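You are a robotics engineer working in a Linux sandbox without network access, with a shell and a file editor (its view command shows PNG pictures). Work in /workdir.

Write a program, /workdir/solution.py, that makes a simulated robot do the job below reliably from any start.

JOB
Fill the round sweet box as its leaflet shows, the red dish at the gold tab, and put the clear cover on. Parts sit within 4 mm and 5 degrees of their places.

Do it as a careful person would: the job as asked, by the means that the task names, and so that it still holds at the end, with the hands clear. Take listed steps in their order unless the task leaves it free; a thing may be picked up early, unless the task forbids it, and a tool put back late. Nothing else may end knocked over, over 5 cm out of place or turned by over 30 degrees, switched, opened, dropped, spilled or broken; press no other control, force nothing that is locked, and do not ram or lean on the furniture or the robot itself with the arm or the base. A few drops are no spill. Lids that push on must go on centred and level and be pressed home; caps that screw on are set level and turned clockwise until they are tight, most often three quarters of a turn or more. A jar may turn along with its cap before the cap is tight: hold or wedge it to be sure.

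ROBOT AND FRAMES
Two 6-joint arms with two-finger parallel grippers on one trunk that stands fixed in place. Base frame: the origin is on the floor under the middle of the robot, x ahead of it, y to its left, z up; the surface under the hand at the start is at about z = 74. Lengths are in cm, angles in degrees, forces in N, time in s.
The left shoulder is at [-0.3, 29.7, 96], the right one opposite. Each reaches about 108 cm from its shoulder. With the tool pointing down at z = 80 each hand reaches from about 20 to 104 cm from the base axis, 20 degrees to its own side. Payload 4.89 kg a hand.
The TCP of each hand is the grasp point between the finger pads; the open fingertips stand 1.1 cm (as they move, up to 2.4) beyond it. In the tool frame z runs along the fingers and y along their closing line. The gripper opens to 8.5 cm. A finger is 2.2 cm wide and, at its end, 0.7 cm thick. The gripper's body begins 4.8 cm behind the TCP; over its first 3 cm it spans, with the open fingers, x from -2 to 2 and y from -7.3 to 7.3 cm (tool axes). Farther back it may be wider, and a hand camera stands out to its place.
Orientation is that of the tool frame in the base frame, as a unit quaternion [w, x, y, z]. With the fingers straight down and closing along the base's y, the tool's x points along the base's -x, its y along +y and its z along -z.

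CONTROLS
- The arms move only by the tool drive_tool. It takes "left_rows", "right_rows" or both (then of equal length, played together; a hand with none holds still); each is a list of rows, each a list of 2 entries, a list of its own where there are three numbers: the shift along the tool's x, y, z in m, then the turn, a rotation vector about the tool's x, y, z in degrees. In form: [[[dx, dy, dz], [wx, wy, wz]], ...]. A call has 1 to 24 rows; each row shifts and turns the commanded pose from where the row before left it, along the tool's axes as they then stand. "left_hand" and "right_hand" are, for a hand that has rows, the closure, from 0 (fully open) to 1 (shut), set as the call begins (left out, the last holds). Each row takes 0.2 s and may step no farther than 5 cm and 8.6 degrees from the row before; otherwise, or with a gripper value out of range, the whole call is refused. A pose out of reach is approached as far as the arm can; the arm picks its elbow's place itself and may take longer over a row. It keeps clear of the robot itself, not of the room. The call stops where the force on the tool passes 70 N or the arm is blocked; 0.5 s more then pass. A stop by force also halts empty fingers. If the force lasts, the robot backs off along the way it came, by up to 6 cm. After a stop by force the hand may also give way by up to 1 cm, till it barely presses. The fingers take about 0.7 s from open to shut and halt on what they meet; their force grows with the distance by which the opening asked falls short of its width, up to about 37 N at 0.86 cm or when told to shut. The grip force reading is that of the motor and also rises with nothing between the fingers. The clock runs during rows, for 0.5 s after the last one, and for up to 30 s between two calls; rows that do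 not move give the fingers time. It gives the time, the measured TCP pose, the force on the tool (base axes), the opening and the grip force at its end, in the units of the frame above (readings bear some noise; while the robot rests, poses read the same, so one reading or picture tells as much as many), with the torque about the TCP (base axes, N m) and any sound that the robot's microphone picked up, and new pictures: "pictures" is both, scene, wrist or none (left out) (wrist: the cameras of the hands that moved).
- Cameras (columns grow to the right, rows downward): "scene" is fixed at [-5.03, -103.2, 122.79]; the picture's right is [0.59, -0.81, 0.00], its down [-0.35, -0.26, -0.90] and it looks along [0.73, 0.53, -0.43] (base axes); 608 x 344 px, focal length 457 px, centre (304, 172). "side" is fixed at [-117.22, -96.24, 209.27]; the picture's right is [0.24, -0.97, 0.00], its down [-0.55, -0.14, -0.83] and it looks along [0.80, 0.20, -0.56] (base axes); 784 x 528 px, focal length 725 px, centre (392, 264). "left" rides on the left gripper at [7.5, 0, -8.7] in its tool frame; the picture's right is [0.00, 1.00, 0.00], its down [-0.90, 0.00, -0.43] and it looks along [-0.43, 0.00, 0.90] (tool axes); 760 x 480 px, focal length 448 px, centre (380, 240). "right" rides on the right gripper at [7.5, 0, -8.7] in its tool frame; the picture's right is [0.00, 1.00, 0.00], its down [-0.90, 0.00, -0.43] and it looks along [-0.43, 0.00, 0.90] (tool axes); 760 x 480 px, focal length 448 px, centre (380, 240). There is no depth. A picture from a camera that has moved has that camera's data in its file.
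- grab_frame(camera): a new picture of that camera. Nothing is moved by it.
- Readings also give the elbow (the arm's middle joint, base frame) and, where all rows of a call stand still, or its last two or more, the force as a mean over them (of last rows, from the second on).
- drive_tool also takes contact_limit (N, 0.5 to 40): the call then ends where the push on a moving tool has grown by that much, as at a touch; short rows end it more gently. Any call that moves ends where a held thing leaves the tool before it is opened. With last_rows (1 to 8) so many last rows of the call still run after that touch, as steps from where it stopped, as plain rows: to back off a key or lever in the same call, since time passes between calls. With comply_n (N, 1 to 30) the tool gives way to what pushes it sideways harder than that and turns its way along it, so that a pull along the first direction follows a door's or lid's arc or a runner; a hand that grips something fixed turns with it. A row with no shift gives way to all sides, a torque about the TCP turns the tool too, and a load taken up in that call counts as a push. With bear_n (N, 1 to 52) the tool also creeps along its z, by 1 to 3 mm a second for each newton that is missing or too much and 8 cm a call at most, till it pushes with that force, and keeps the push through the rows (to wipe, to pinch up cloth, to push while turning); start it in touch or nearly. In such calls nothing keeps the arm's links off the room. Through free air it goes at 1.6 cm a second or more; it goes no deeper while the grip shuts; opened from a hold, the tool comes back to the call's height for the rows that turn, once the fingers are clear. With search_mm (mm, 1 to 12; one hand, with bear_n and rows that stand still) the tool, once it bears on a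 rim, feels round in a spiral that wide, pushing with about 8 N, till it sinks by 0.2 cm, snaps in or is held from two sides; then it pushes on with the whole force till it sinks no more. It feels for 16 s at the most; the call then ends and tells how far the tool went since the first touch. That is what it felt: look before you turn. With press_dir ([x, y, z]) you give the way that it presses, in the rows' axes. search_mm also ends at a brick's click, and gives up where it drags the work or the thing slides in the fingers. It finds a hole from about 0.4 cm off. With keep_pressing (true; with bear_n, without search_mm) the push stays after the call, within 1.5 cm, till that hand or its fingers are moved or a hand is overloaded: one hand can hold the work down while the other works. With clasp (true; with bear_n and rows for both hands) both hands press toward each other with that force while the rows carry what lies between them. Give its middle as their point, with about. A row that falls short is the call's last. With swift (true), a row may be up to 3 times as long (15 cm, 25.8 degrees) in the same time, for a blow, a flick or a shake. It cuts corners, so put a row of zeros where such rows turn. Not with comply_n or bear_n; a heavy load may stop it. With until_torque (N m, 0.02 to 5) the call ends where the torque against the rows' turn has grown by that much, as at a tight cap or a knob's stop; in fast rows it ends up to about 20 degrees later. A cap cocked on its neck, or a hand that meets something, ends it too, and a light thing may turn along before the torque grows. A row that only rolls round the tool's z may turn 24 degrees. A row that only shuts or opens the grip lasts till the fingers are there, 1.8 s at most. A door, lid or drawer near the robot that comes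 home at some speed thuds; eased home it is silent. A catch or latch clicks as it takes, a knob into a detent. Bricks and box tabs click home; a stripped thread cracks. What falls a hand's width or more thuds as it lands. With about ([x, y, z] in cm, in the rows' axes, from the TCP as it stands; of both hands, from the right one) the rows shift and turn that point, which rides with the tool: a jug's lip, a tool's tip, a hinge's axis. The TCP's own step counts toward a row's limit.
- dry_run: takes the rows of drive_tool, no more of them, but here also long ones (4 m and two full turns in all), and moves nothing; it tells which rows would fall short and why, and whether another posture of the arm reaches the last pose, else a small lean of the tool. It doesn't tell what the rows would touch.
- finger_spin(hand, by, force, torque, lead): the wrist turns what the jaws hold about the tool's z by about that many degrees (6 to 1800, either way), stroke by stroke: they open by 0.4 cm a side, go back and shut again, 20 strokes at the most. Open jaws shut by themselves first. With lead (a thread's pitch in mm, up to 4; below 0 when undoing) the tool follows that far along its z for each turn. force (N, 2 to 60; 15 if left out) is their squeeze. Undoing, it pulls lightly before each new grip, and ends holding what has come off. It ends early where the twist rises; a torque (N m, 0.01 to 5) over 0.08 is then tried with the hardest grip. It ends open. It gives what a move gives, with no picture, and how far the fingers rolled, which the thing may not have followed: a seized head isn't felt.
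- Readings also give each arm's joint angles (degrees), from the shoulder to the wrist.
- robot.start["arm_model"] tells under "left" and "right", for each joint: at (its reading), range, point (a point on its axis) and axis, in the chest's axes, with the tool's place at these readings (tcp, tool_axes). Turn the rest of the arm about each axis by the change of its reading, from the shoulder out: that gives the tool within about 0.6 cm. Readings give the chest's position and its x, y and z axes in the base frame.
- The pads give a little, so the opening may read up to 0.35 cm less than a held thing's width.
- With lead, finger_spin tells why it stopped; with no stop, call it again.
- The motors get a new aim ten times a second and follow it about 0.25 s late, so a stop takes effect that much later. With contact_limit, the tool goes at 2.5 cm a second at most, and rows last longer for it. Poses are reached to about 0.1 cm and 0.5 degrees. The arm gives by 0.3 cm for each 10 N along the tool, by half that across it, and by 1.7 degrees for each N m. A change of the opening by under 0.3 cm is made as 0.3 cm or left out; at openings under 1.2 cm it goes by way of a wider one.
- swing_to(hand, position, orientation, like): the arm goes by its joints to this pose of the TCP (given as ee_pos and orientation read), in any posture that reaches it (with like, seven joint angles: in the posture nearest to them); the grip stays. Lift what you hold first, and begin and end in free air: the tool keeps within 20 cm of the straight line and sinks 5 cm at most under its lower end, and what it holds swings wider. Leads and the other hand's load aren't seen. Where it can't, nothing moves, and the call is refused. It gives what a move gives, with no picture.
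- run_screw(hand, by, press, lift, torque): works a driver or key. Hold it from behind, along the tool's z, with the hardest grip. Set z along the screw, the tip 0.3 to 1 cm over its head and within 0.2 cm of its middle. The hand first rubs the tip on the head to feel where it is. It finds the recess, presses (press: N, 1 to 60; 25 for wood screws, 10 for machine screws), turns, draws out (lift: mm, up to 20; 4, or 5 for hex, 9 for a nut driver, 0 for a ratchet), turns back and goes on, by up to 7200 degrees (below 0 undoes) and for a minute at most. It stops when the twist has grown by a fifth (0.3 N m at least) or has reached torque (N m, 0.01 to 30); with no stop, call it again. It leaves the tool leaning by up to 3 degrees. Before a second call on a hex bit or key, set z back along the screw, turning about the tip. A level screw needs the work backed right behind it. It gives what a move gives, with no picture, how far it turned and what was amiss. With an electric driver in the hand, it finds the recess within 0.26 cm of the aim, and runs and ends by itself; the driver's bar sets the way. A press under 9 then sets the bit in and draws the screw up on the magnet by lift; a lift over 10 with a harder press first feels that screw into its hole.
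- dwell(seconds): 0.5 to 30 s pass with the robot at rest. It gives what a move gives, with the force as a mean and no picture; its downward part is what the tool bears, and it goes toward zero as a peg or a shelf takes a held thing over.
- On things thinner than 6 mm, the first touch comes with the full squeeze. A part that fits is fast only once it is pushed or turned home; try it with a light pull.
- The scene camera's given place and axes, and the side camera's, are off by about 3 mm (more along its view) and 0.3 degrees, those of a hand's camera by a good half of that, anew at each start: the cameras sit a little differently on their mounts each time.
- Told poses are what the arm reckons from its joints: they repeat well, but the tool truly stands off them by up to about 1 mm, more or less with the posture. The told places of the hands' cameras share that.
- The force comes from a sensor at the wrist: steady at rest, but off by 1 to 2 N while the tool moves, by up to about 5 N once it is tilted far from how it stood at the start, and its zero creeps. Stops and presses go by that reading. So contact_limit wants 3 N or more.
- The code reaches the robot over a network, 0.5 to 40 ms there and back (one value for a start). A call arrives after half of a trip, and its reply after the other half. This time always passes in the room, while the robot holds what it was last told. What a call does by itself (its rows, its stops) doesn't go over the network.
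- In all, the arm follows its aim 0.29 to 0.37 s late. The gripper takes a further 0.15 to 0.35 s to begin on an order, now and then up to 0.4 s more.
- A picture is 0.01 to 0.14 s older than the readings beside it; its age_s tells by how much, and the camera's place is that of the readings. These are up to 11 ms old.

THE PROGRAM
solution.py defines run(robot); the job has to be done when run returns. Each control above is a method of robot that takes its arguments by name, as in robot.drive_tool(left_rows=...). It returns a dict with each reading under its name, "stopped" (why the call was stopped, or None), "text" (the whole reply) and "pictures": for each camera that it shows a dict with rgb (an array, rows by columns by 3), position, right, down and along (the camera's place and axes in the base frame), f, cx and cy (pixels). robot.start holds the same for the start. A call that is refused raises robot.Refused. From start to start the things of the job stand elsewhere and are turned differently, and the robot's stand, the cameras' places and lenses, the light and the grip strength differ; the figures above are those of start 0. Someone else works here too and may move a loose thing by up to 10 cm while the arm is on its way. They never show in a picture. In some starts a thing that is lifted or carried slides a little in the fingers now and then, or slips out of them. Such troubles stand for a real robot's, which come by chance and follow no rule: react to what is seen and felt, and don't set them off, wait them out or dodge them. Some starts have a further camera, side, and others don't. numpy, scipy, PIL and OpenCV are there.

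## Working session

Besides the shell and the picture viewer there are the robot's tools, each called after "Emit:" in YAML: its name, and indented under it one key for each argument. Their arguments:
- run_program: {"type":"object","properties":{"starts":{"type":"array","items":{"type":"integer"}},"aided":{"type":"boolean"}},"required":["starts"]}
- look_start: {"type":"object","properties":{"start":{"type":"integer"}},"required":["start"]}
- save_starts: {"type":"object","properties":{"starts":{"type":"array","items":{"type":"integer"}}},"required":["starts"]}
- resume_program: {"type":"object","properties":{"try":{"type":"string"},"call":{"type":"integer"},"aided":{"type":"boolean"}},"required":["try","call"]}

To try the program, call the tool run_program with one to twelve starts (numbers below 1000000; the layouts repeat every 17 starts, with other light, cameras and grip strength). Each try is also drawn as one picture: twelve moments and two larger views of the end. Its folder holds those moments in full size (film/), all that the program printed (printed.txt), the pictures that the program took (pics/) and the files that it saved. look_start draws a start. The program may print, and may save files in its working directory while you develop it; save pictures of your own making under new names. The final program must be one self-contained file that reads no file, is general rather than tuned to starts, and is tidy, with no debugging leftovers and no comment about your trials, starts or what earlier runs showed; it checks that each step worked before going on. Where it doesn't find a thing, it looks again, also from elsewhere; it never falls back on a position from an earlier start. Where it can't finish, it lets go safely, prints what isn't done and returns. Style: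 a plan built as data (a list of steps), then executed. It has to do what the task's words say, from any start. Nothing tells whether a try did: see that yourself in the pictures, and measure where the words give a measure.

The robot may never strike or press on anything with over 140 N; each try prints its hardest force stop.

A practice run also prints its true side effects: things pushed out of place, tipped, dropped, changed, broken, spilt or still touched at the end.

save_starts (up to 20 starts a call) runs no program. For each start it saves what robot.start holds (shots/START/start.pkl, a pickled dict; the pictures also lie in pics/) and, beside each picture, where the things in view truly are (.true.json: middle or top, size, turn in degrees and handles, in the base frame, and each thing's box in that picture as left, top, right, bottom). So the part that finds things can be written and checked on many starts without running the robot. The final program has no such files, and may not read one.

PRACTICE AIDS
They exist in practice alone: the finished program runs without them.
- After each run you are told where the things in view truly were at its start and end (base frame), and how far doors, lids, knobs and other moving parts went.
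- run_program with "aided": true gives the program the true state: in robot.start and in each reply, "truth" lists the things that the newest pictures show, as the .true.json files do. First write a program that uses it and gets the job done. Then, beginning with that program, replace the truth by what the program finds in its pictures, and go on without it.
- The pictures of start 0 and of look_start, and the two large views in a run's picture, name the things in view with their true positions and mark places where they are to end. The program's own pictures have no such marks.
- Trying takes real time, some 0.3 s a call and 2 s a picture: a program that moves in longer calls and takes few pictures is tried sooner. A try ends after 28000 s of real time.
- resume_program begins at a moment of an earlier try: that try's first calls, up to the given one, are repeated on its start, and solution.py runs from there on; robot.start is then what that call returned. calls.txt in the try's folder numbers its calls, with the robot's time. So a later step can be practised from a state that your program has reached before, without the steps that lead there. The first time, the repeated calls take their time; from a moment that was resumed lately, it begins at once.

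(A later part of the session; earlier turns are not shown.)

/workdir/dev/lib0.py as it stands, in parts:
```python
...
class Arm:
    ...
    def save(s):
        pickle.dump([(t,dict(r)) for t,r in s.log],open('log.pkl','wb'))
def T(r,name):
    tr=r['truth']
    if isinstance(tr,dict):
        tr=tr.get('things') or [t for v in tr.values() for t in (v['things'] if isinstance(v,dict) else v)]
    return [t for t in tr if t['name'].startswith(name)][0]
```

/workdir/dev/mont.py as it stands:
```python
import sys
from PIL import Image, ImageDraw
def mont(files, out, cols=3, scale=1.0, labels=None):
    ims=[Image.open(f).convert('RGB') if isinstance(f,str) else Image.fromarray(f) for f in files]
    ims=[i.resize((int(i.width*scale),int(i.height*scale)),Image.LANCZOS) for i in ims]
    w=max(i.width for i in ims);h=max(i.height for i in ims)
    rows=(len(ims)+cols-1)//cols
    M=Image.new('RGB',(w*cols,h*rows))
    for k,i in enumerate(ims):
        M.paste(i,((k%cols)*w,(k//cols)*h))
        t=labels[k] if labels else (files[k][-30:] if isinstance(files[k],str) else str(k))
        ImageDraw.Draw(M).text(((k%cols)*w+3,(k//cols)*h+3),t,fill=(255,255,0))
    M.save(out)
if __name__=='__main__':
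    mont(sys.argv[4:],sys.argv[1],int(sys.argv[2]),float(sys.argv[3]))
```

```bash
cd /workdir; ls runs/003_start0 runs/003_start0/pics; head -c 3000 runs/003_start0/printed.txt; head -20 runs/003_start0/calls.txt
```

```text
runs/003_start0:
calls.txt
film
film.png
log.pkl
pics
printed.txt
solution.py

runs/003_start0/pics:
000_left.json
000_left.png
000_right.json
000_right.png
000_scene.json
000_scene.png
000_side.json
000_side.png
002_right.json
002_right.png
004_right.json
004_right.png
007_right.json
007_right.png
009_right.json
009_right.png
013_right.json
013_right.png
015_right.json
015_right.png
018_right.json
018_right.png
020_right.json
020_right.png
022_right.json
022_right.png
025_right.json
025_right.png
029_right.json
029_right.png
032_right.json
032_right.png
035_right.json
035_right.png
037_right.json
037_right.png
040_right.json
040_right.png
042_right.json
042_right.png
045_right.json
045_right.png
047_right.json
047_right.png
049_right.json
049_right.png
[{'name': 'round enamel box', 'centre': [62.7, -56.5, 75.1], 'size': [21.2, 23.0, 2.3], 'yaw': 46.0, 'tilt': 0, 'foot_top_z': [74.0, 76.3]}, {'name': 'red sweet dish', 'centre': [41.8, -49.3, 75.9], 'size': [7.3, 5.6, 3.8], 'yaw': -84.0, 'tilt': 0, 'foot_top_z': [74.0, 77.8]}, {'name': 'orange sweet dish', 'centre': [78.7, -19.2, 75.9], 'size': [7.3, 5.6, 3.8], 'yaw': 33.0, 'tilt': 0, 'foot_top_z': [74.0, 77.8]}, {'name': 'yellow sweet dish', 'centre': [88.1, -48.2, 75.9], 'size': [7.3, 5.6, 3.8], 'yaw': 91.0, 'tilt': 0, 'foot_top_z': [74.0, 77.8]}, {'name': 'green sweet dish', 'centre': [66.0
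go t 1.9 cmd [ 59.7 -56.5  95. ] 0 err [ 0.01  0.01 -0.02] [0.11 0.34 0.  ] F [-0.6, 0.0, -1.0] gap 8.51 0.1 q [-29.0, 12.8, 0.0, 104.9, 117.4, 90.1, -29.0] None
taken dict_keys(['stopped', 'text', 'taken', 'truth', 'pictures'])
go t 3.1 cmd [ 60.7 -56.5  86. ] 0 err [-0.04  0.03  0.01] [ 0.    0.11 -0.11] F [0.2, -0.3, -0.6] gap 8.51 0.1 q [-28.5, 20.9, 0.0, 109.6, 130.4, 90.0, -28.5] None
go t 6.1 cmd [ 62.7 -54.5  86. ] -90 err [-0.02 -0.07  0.  ] [ 0.    0.   -0.16] F [-1.3, -1.1, -2.0] gap 8.51 0.1 q [-25.8, 22.6, 0.0, 107.1, 129.6, 90.0, 64.4] None
go t 8.7 cmd [ 64.67 -56.15  86.  ] -170 err [-0.05  0.02 -0.03] [-0.23 -0.02 -0.13] F [-0.9, 0.6, -1.0] gap 8.51 0.0 q [-26.3, 25.1, 0.0, 103.2, 128.4, 90.2, 143.8] None
go t 16.5 cmd [ 62.7 -58.5  86. ] 90 err [-0.01  0.03 -0.02] [ 0.08 -0.08  0.  ] F [-0.1, -0.5, -0.3] gap 8.51 0.0 q [-29.4, 23.7, 0.0, 105.5, 129.2, 89.9, -119.4] None
go t 17.5 cmd [ 62.7 -61.5  80. ] 90 err [-0.02  0.08 -0.03] [ 0.16 -0.   -0.16] F [-1.0, -0.1, -0.1] gap 8.51 0.2 q [-31.9, 30.4, 0.0, 106.2, 136.5, 89.9, -121.8] None
go t 20.5 cmd [ 60.7 -56.5  86. ] 0 err [-0.01 -0.04 -0.01] [-0.11 -0.11 -0.23] F [0.0, -0.8, -0.9] gap 8.51 0.1 q [-28.5, 20.9, 0.0, 109.7, 130.7, 90.1, -28.4] None
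go t 22.3 cmd [ 43.8 -49.3  83. ] 0 err [-0.03  0.    0.  ] [-0.11 -0.11  0.  ] F [-0.9, -0.5, -1.2] gap 8.51 0.0 q [-31.3, 3.1, 0.0, 139.8, 143.1, 90.0, -31.3] None
go t 25.3 cmd [ 41.8 -51.3  83. ] -90 err [-0.05  0.01  0.01] [-0.16 -0.   -0.  ] F [0.3, -0.8, -0.8] gap 8.51 0.0 q [-35.8, 1.1, 0.0, 141.9, 143.0, 90.1, 54.2] None
go t 28.3 cmd [ 39.8 -49.3  83. ] -180 err [-0.04 -0.07  0.  ] [-0.11 -0.11 -0.  ] F [-0.5, -0.3, -1.6] gap 8.51 0.1 q [-35.1, -2.4, 0.0, 145.3, 143.0, 90.0, 144.9] None
go t 36.3 cmd [ 41.8 -47.3  83. ] 90 err [-0.05 -0.02 -0.02] [ 0.32 -0.    0.16] F [0.1, 0.1, -1.0] gap 8.51 0.0 q [-30.4, 0.0, 0.0, 143.0, 142.9, 89.8, -120.6] None
go t 39.4 cmd [ 35.8 -49.3  83. ] 0 err [-0.05 -0.05 -0.03] [ 0.   -0.11  0.11] F [-0.1, -0.2, -1.9] gap 8.51 0.1 q [-39.9, -9.1, 0.0, 151.0, 141.9, 89.9, -40.0] None
go t 40.4 cmd [ 35.8 -49.3  91. ] 0 err [-0.07  0.01  0.05] [-0.11 -0.23  0.23] F [0.0, -0.2, -1.6] gap 8.51 0.0 q [-39.8, -22.6, 0.0, 143.3, 121.0, 89.9, -40.0] None
go t 42.6 cmd [ 43.9 -78.   92. ] 0 err [-0.06 -0.1  -0.07] [ 0.23 -0.11  0.34] F [-1.2, 0.0, -0.8] gap 8.51 0.0 q [-58.6, 10.7, 0.0, 112.8, 123.4, 89.9, -58.8] 1 1.9 s drive_tool
2 1.9 s grab_frame
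3 3.1 s drive_tool
4 3.1 s grab_frame
5 6.1 s drive_tool
6 6.1 s grab_frame
7 8.7 s drive_tool
8 8.7 s grab_frame
9 14.1 s drive_tool
10 16.5 s drive_tool
11 16.5 s grab_frame
12 17.5 s drive_tool
13 17.5 s grab_frame
14 20.5 s drive_tool
15 20.5 s grab_frame
16 22.3 s drive_tool
17 22.3 s grab_frame
18 25.3 s drive_tool
19 25.3 s grab_frame
20 28.3 s drive_tool
```

```bash
cd /workdir; P=runs/003_start0/pics; python3 dev/mont.py dev/m1.png 2 1.2 $P/{004,007,009,013,015,002}_right.png;  python3 dev/mont.py dev/m2.png 2 1.2 $P/{020,022,025,029,032,047}_right.png; python3 dev/mont.py dev/m3.png 2 1.2 $P/{035,037,040,042,045,049}_right.png
```

```text
(no output)
```

View /workdir/dev/m1.png

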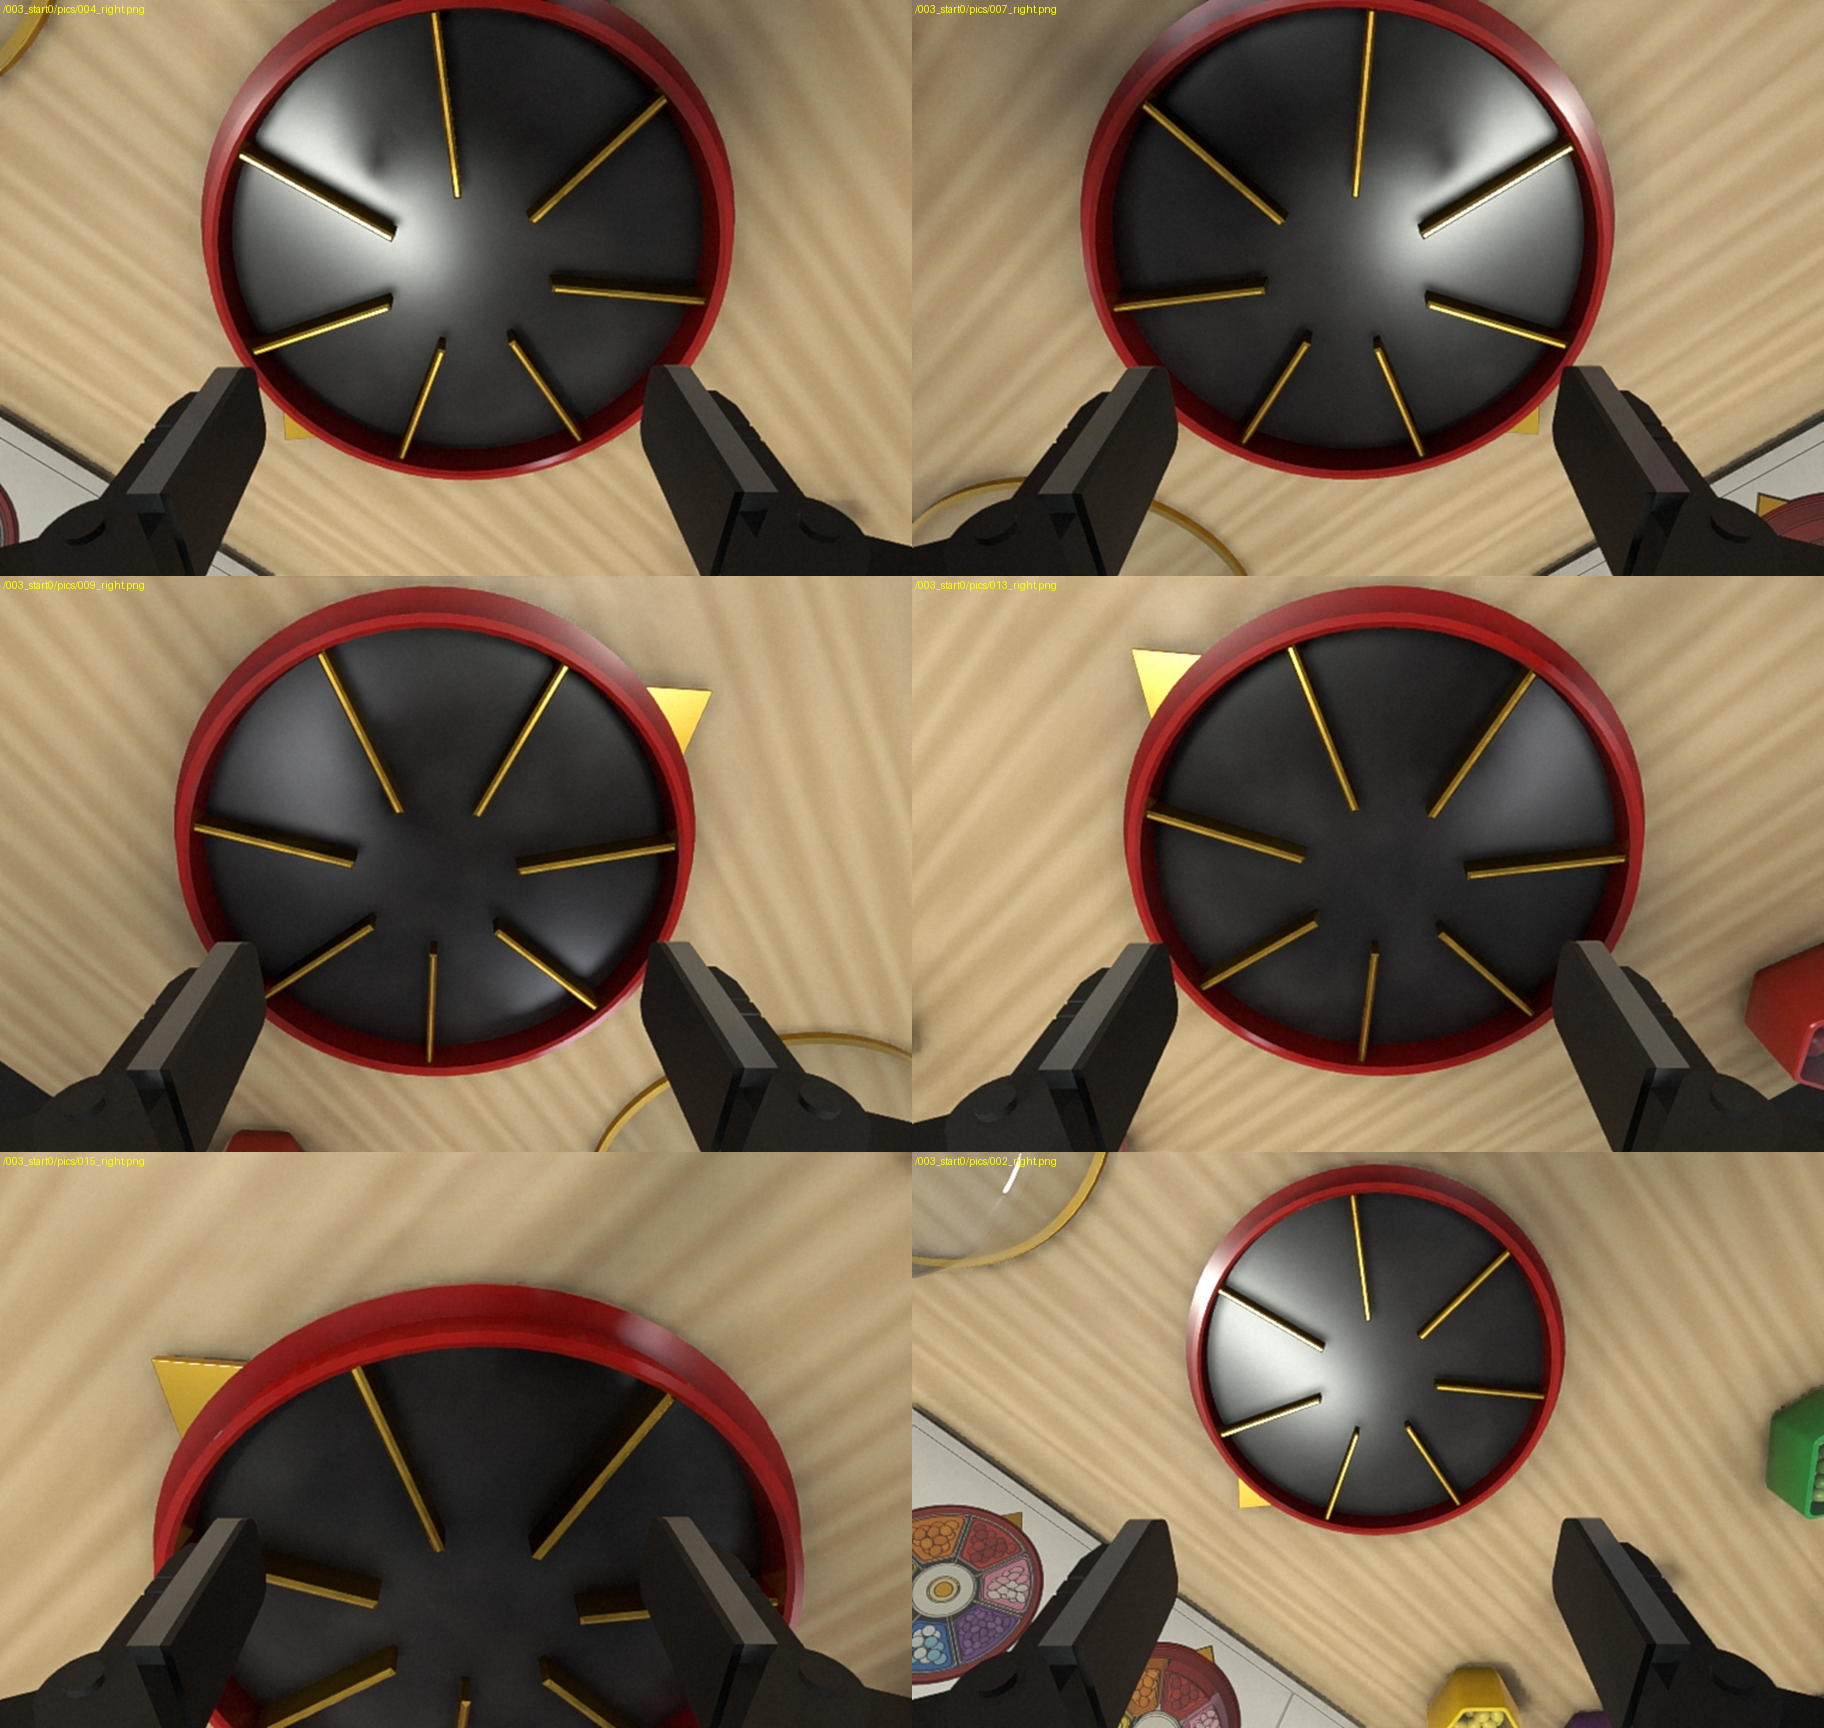

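View /workdir/dev/m2.png

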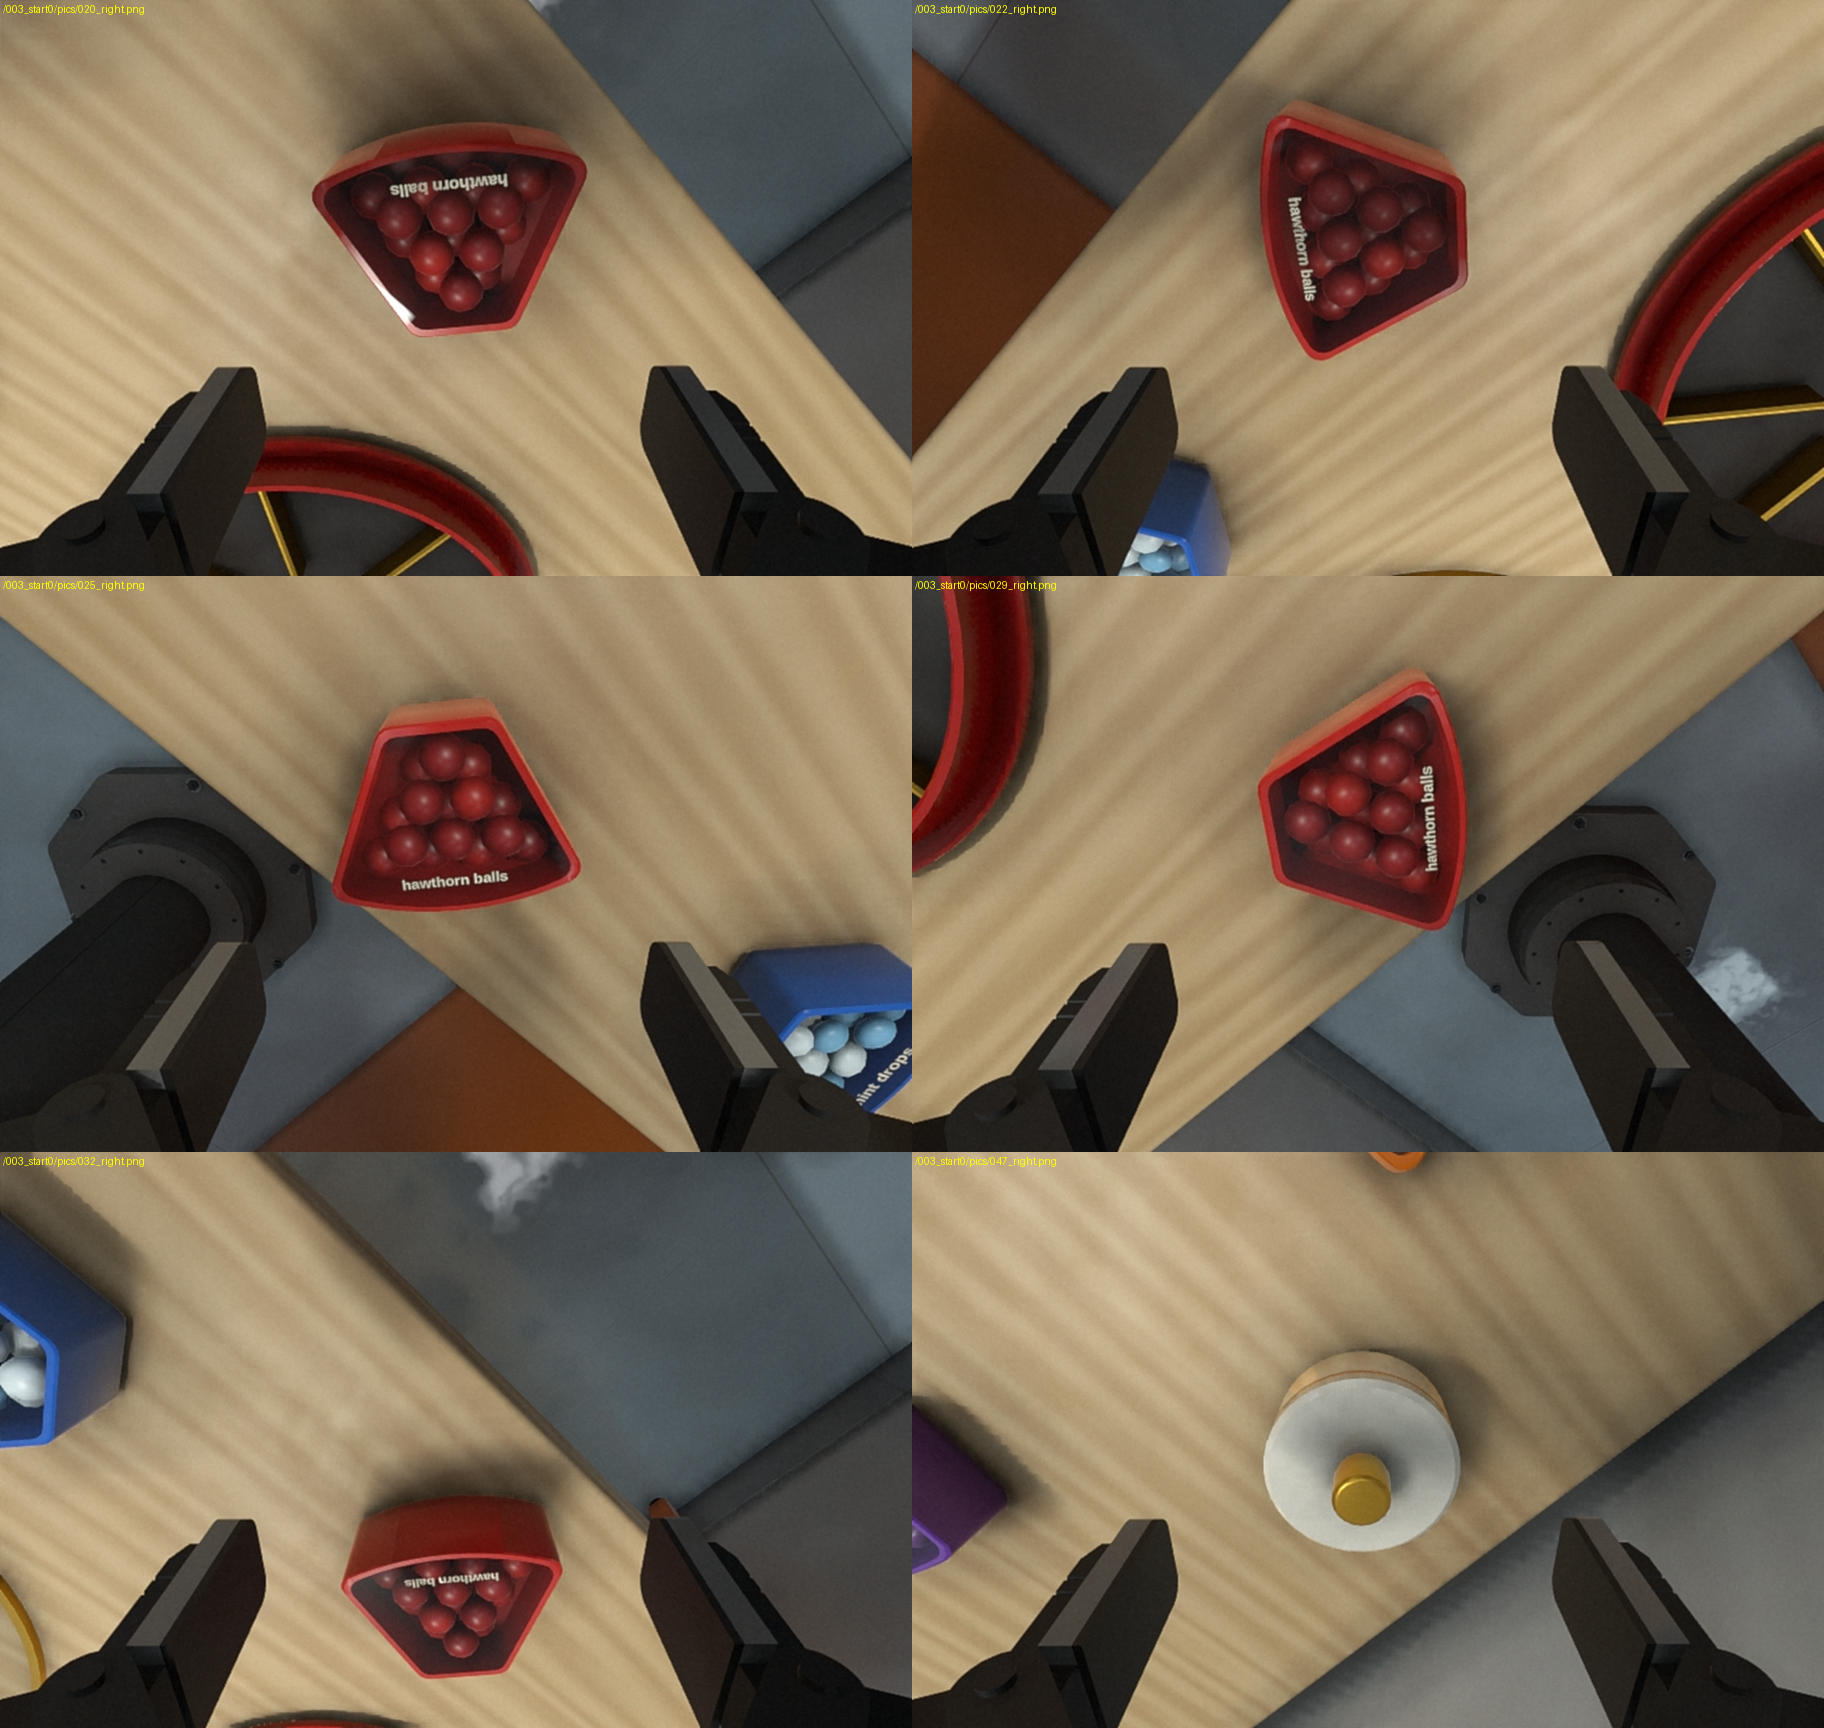

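View /workdir/dev/m3.png

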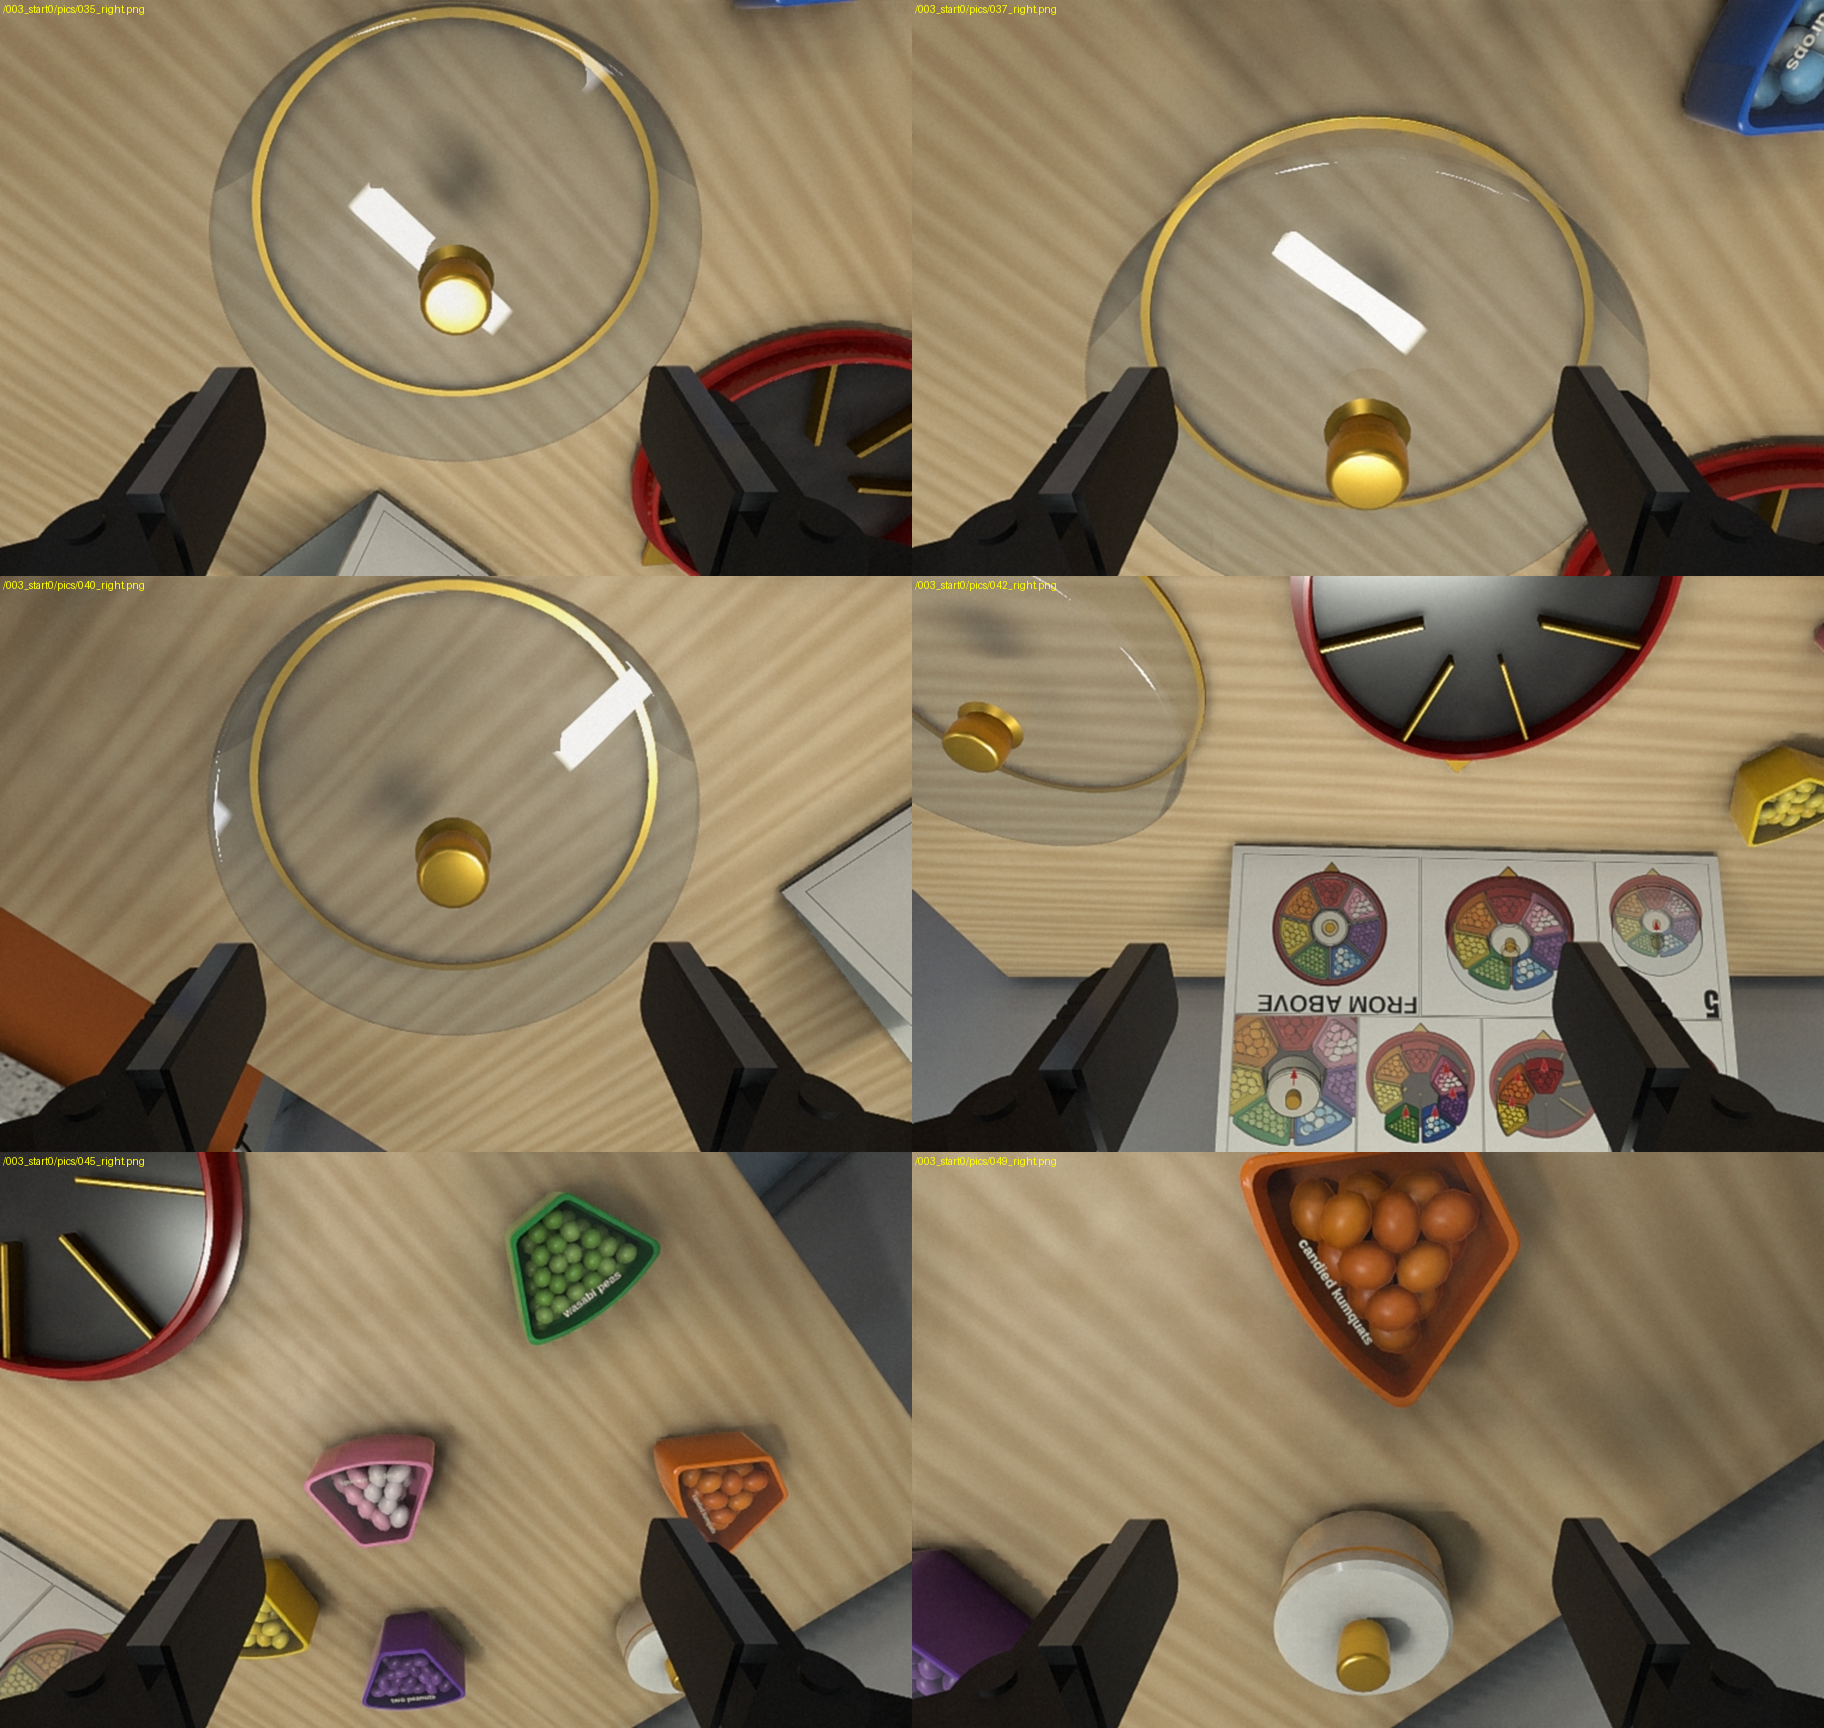

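```bash
cd /workdir; cat > dev/geo.py <<'E'
import pickle, numpy as np, cv2, math
from scipy.optimize import least_squares
from scipy.spatial.transform import Rotation as Rot
from PIL import Image
class V:
    def __init__(s,p):
        s.rgb=p['rgb']; s.pos=np.array(p['position'],float); s.A=np.array([p['right'],p['down'],p['along']],float); s.f=p['f']; s.c=np.array([p['cx'],p['cy']])-0.5
        s.im=cv2.GaussianBlur(np.sqrt(s.rgb.astype(np.float32)),(0,0),0.7)
    def proj(s,P,corr=np.zeros(6)):
        q=(P-s.pos)@s.A.T
        q=(q-corr[:3])@Rot.from_rotvec(corr[3:6],degrees=True).as_matrix()
        return s.c+s.f*q[...,:2]/q[...,2:]
    def back(s,uv,z,corr=np.zeros(6)):
        uv=np.array(uv,float)
        d=np.concatenate([(uv-s.c)/s.f,np.ones(uv.shape[:-1]+(1,))],-1)@Rot.from_rotvec(corr[3:6],degrees=True).as_matrix().T@s.A
        o=s.pos+corr[:3]@s.A
        return o+d*((z-o[2])/d[...,2])[...,None]
    def rect(s,c,half,z,res,corr=np.zeros(6),ang=0):
        t=np.arange(-half,half,1/res); X,Y=np.meshgrid(t,-t)
        ca,sa=math.cos(math.radians(ang)),math.sin(math.radians(ang))
        uv=s.proj(np.stack([c[0]+ca*X-sa*Y,c[1]+sa*X+ca*Y,X*0+z],-1),corr).astype(np.float32)
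        return cv2.remap(s.rgb,uv[...,0],uv[...,1],cv2.INTER_CUBIC)
def load(run): return [(t,V(r['pictures']['right'])) for t,r in pickle.load(open(f'runs/{run}/log.pkl','rb'))]
E
python3 - <<'E'
import sys; sys.path.insert(0,'dev')
from geo import *
L=load('003_start0')
from PIL import Image
a=Image.fromarray(L[4][1].rgb).crop((150,0,460,240)).resize((930,720),Image.BICUBIC)
b=Image.fromarray(L[5][1].rgb).crop((100,90,410,330)).resize((930,720),Image.BICUBIC)
c=Image.fromarray(L[7][1].rgb).crop((200,320,510,480)).resize((930,480),Image.BICUBIC)
d=Image.fromarray(L[8][1].rgb).crop((560,60,760,340)).resize((514,720),Image.BICUBIC)
M=Image.new('RGB',(1860,1440));M.paste(a,(0,0));M.paste(b,(930,0));M.paste(c,(0,720));M.paste(d,(930,720));M.save('dev/a.png')
E
```

```text
(no output)
```

View /workdir/dev/a.png

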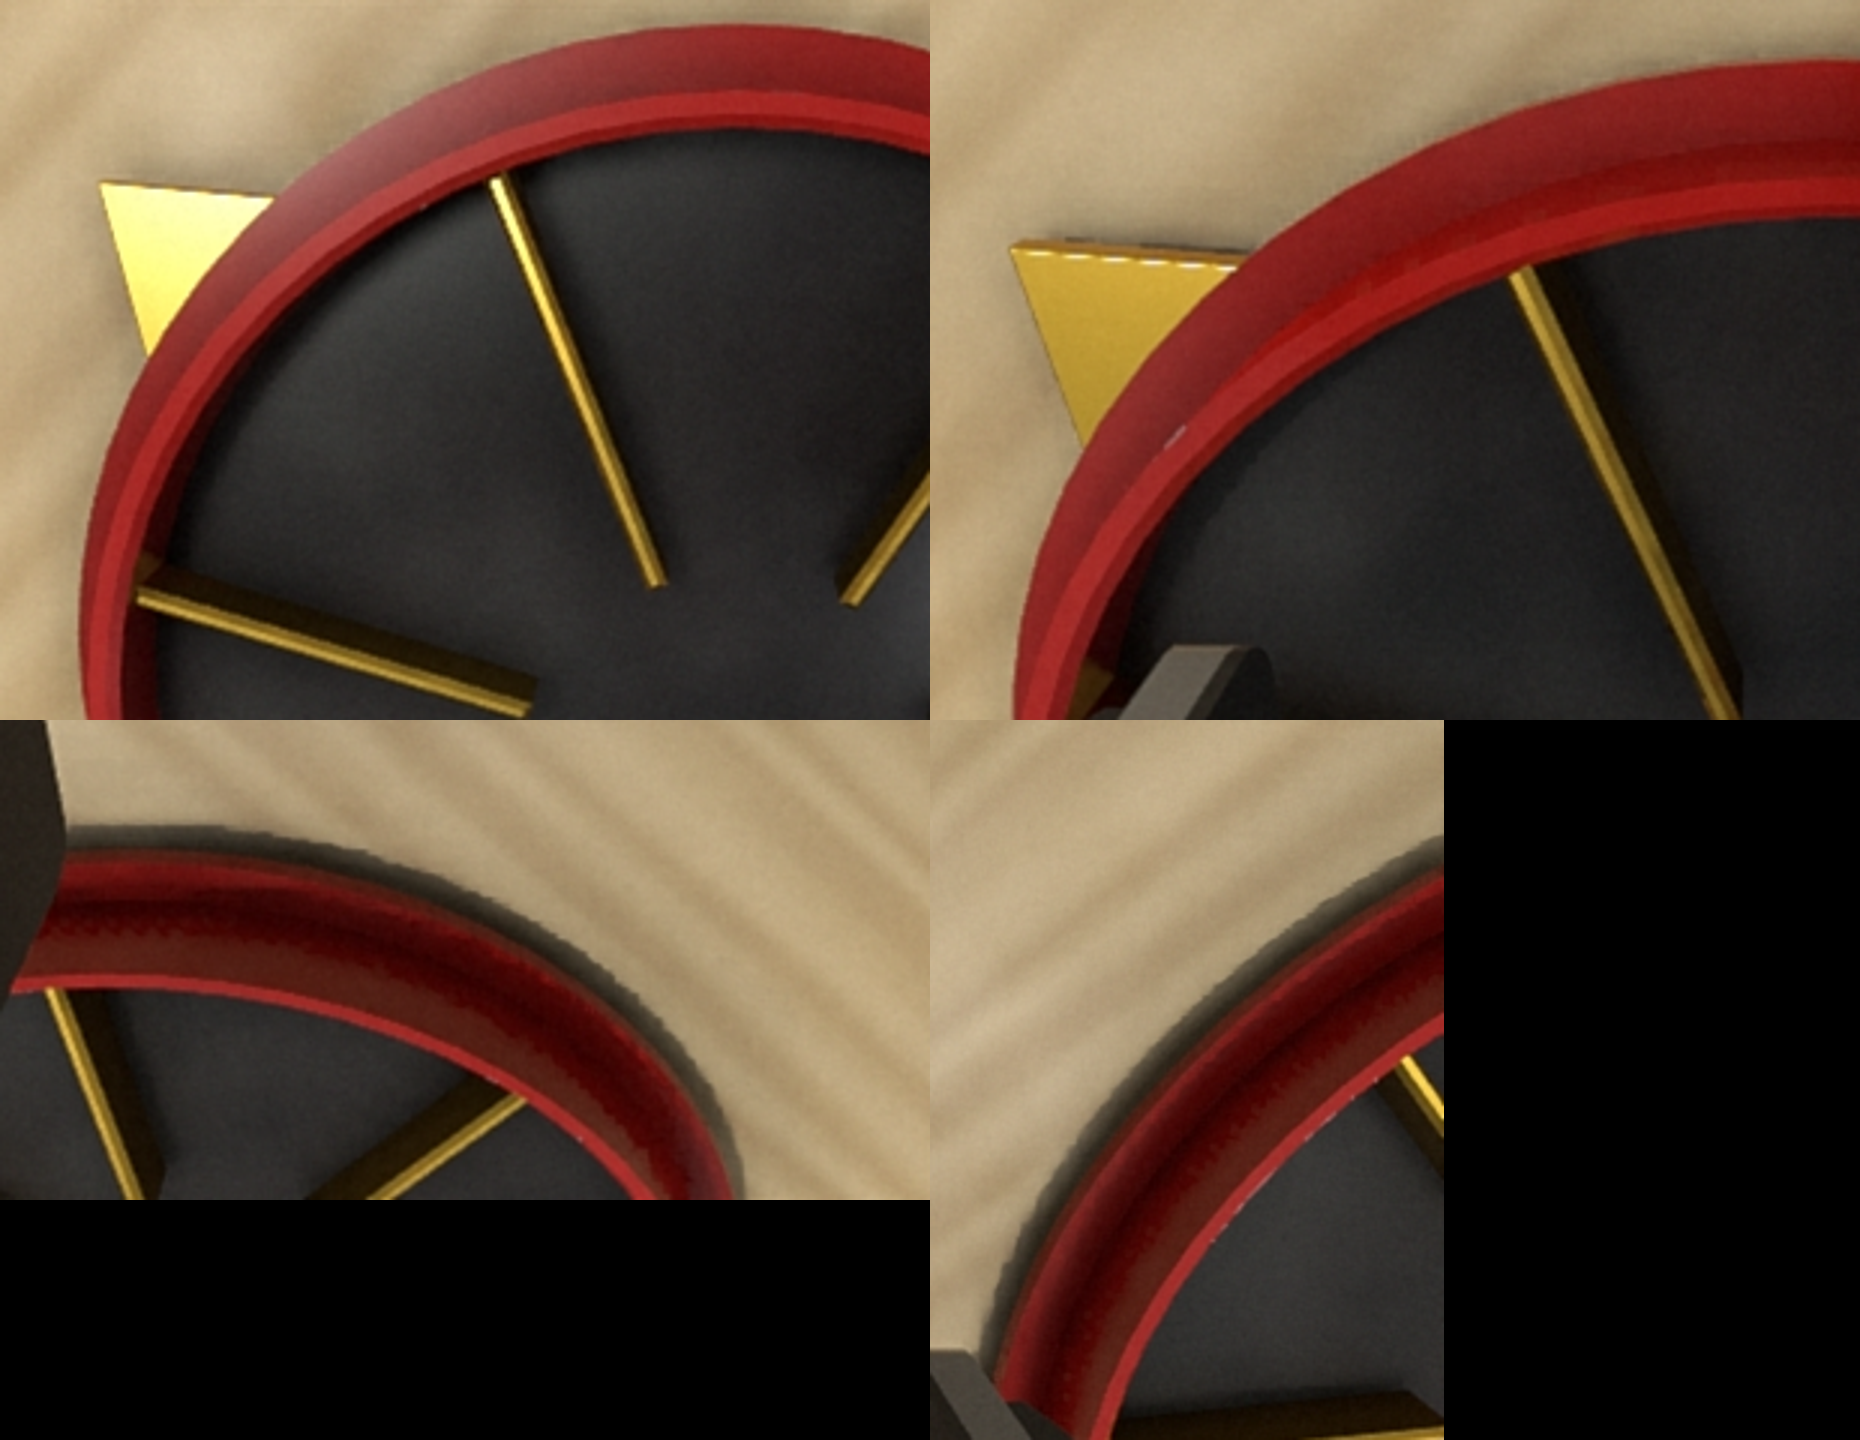

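```bash
cd /workdir; cat > dev/fitbox.py <<'E'
import sys; sys.path.insert(0,'dev')
from geo import *
L=load('003_start0')
views=[v for t,v in L if t=='box']
# rectified sections
c=np.array([62.1,-55.9])
ims=[views[i].rect(c,13,75.7,24) for i in (1,2,3,4,0,5)]
from mont import mont
for im in ims:
    for r in (3,9,10,11): cv2.circle(im,(312,312),int(r*24),(0,255,255),1)
mont(ims,'dev/a.png',3)
E
python3 dev/fitbox.py
```

```text
(no output)
```

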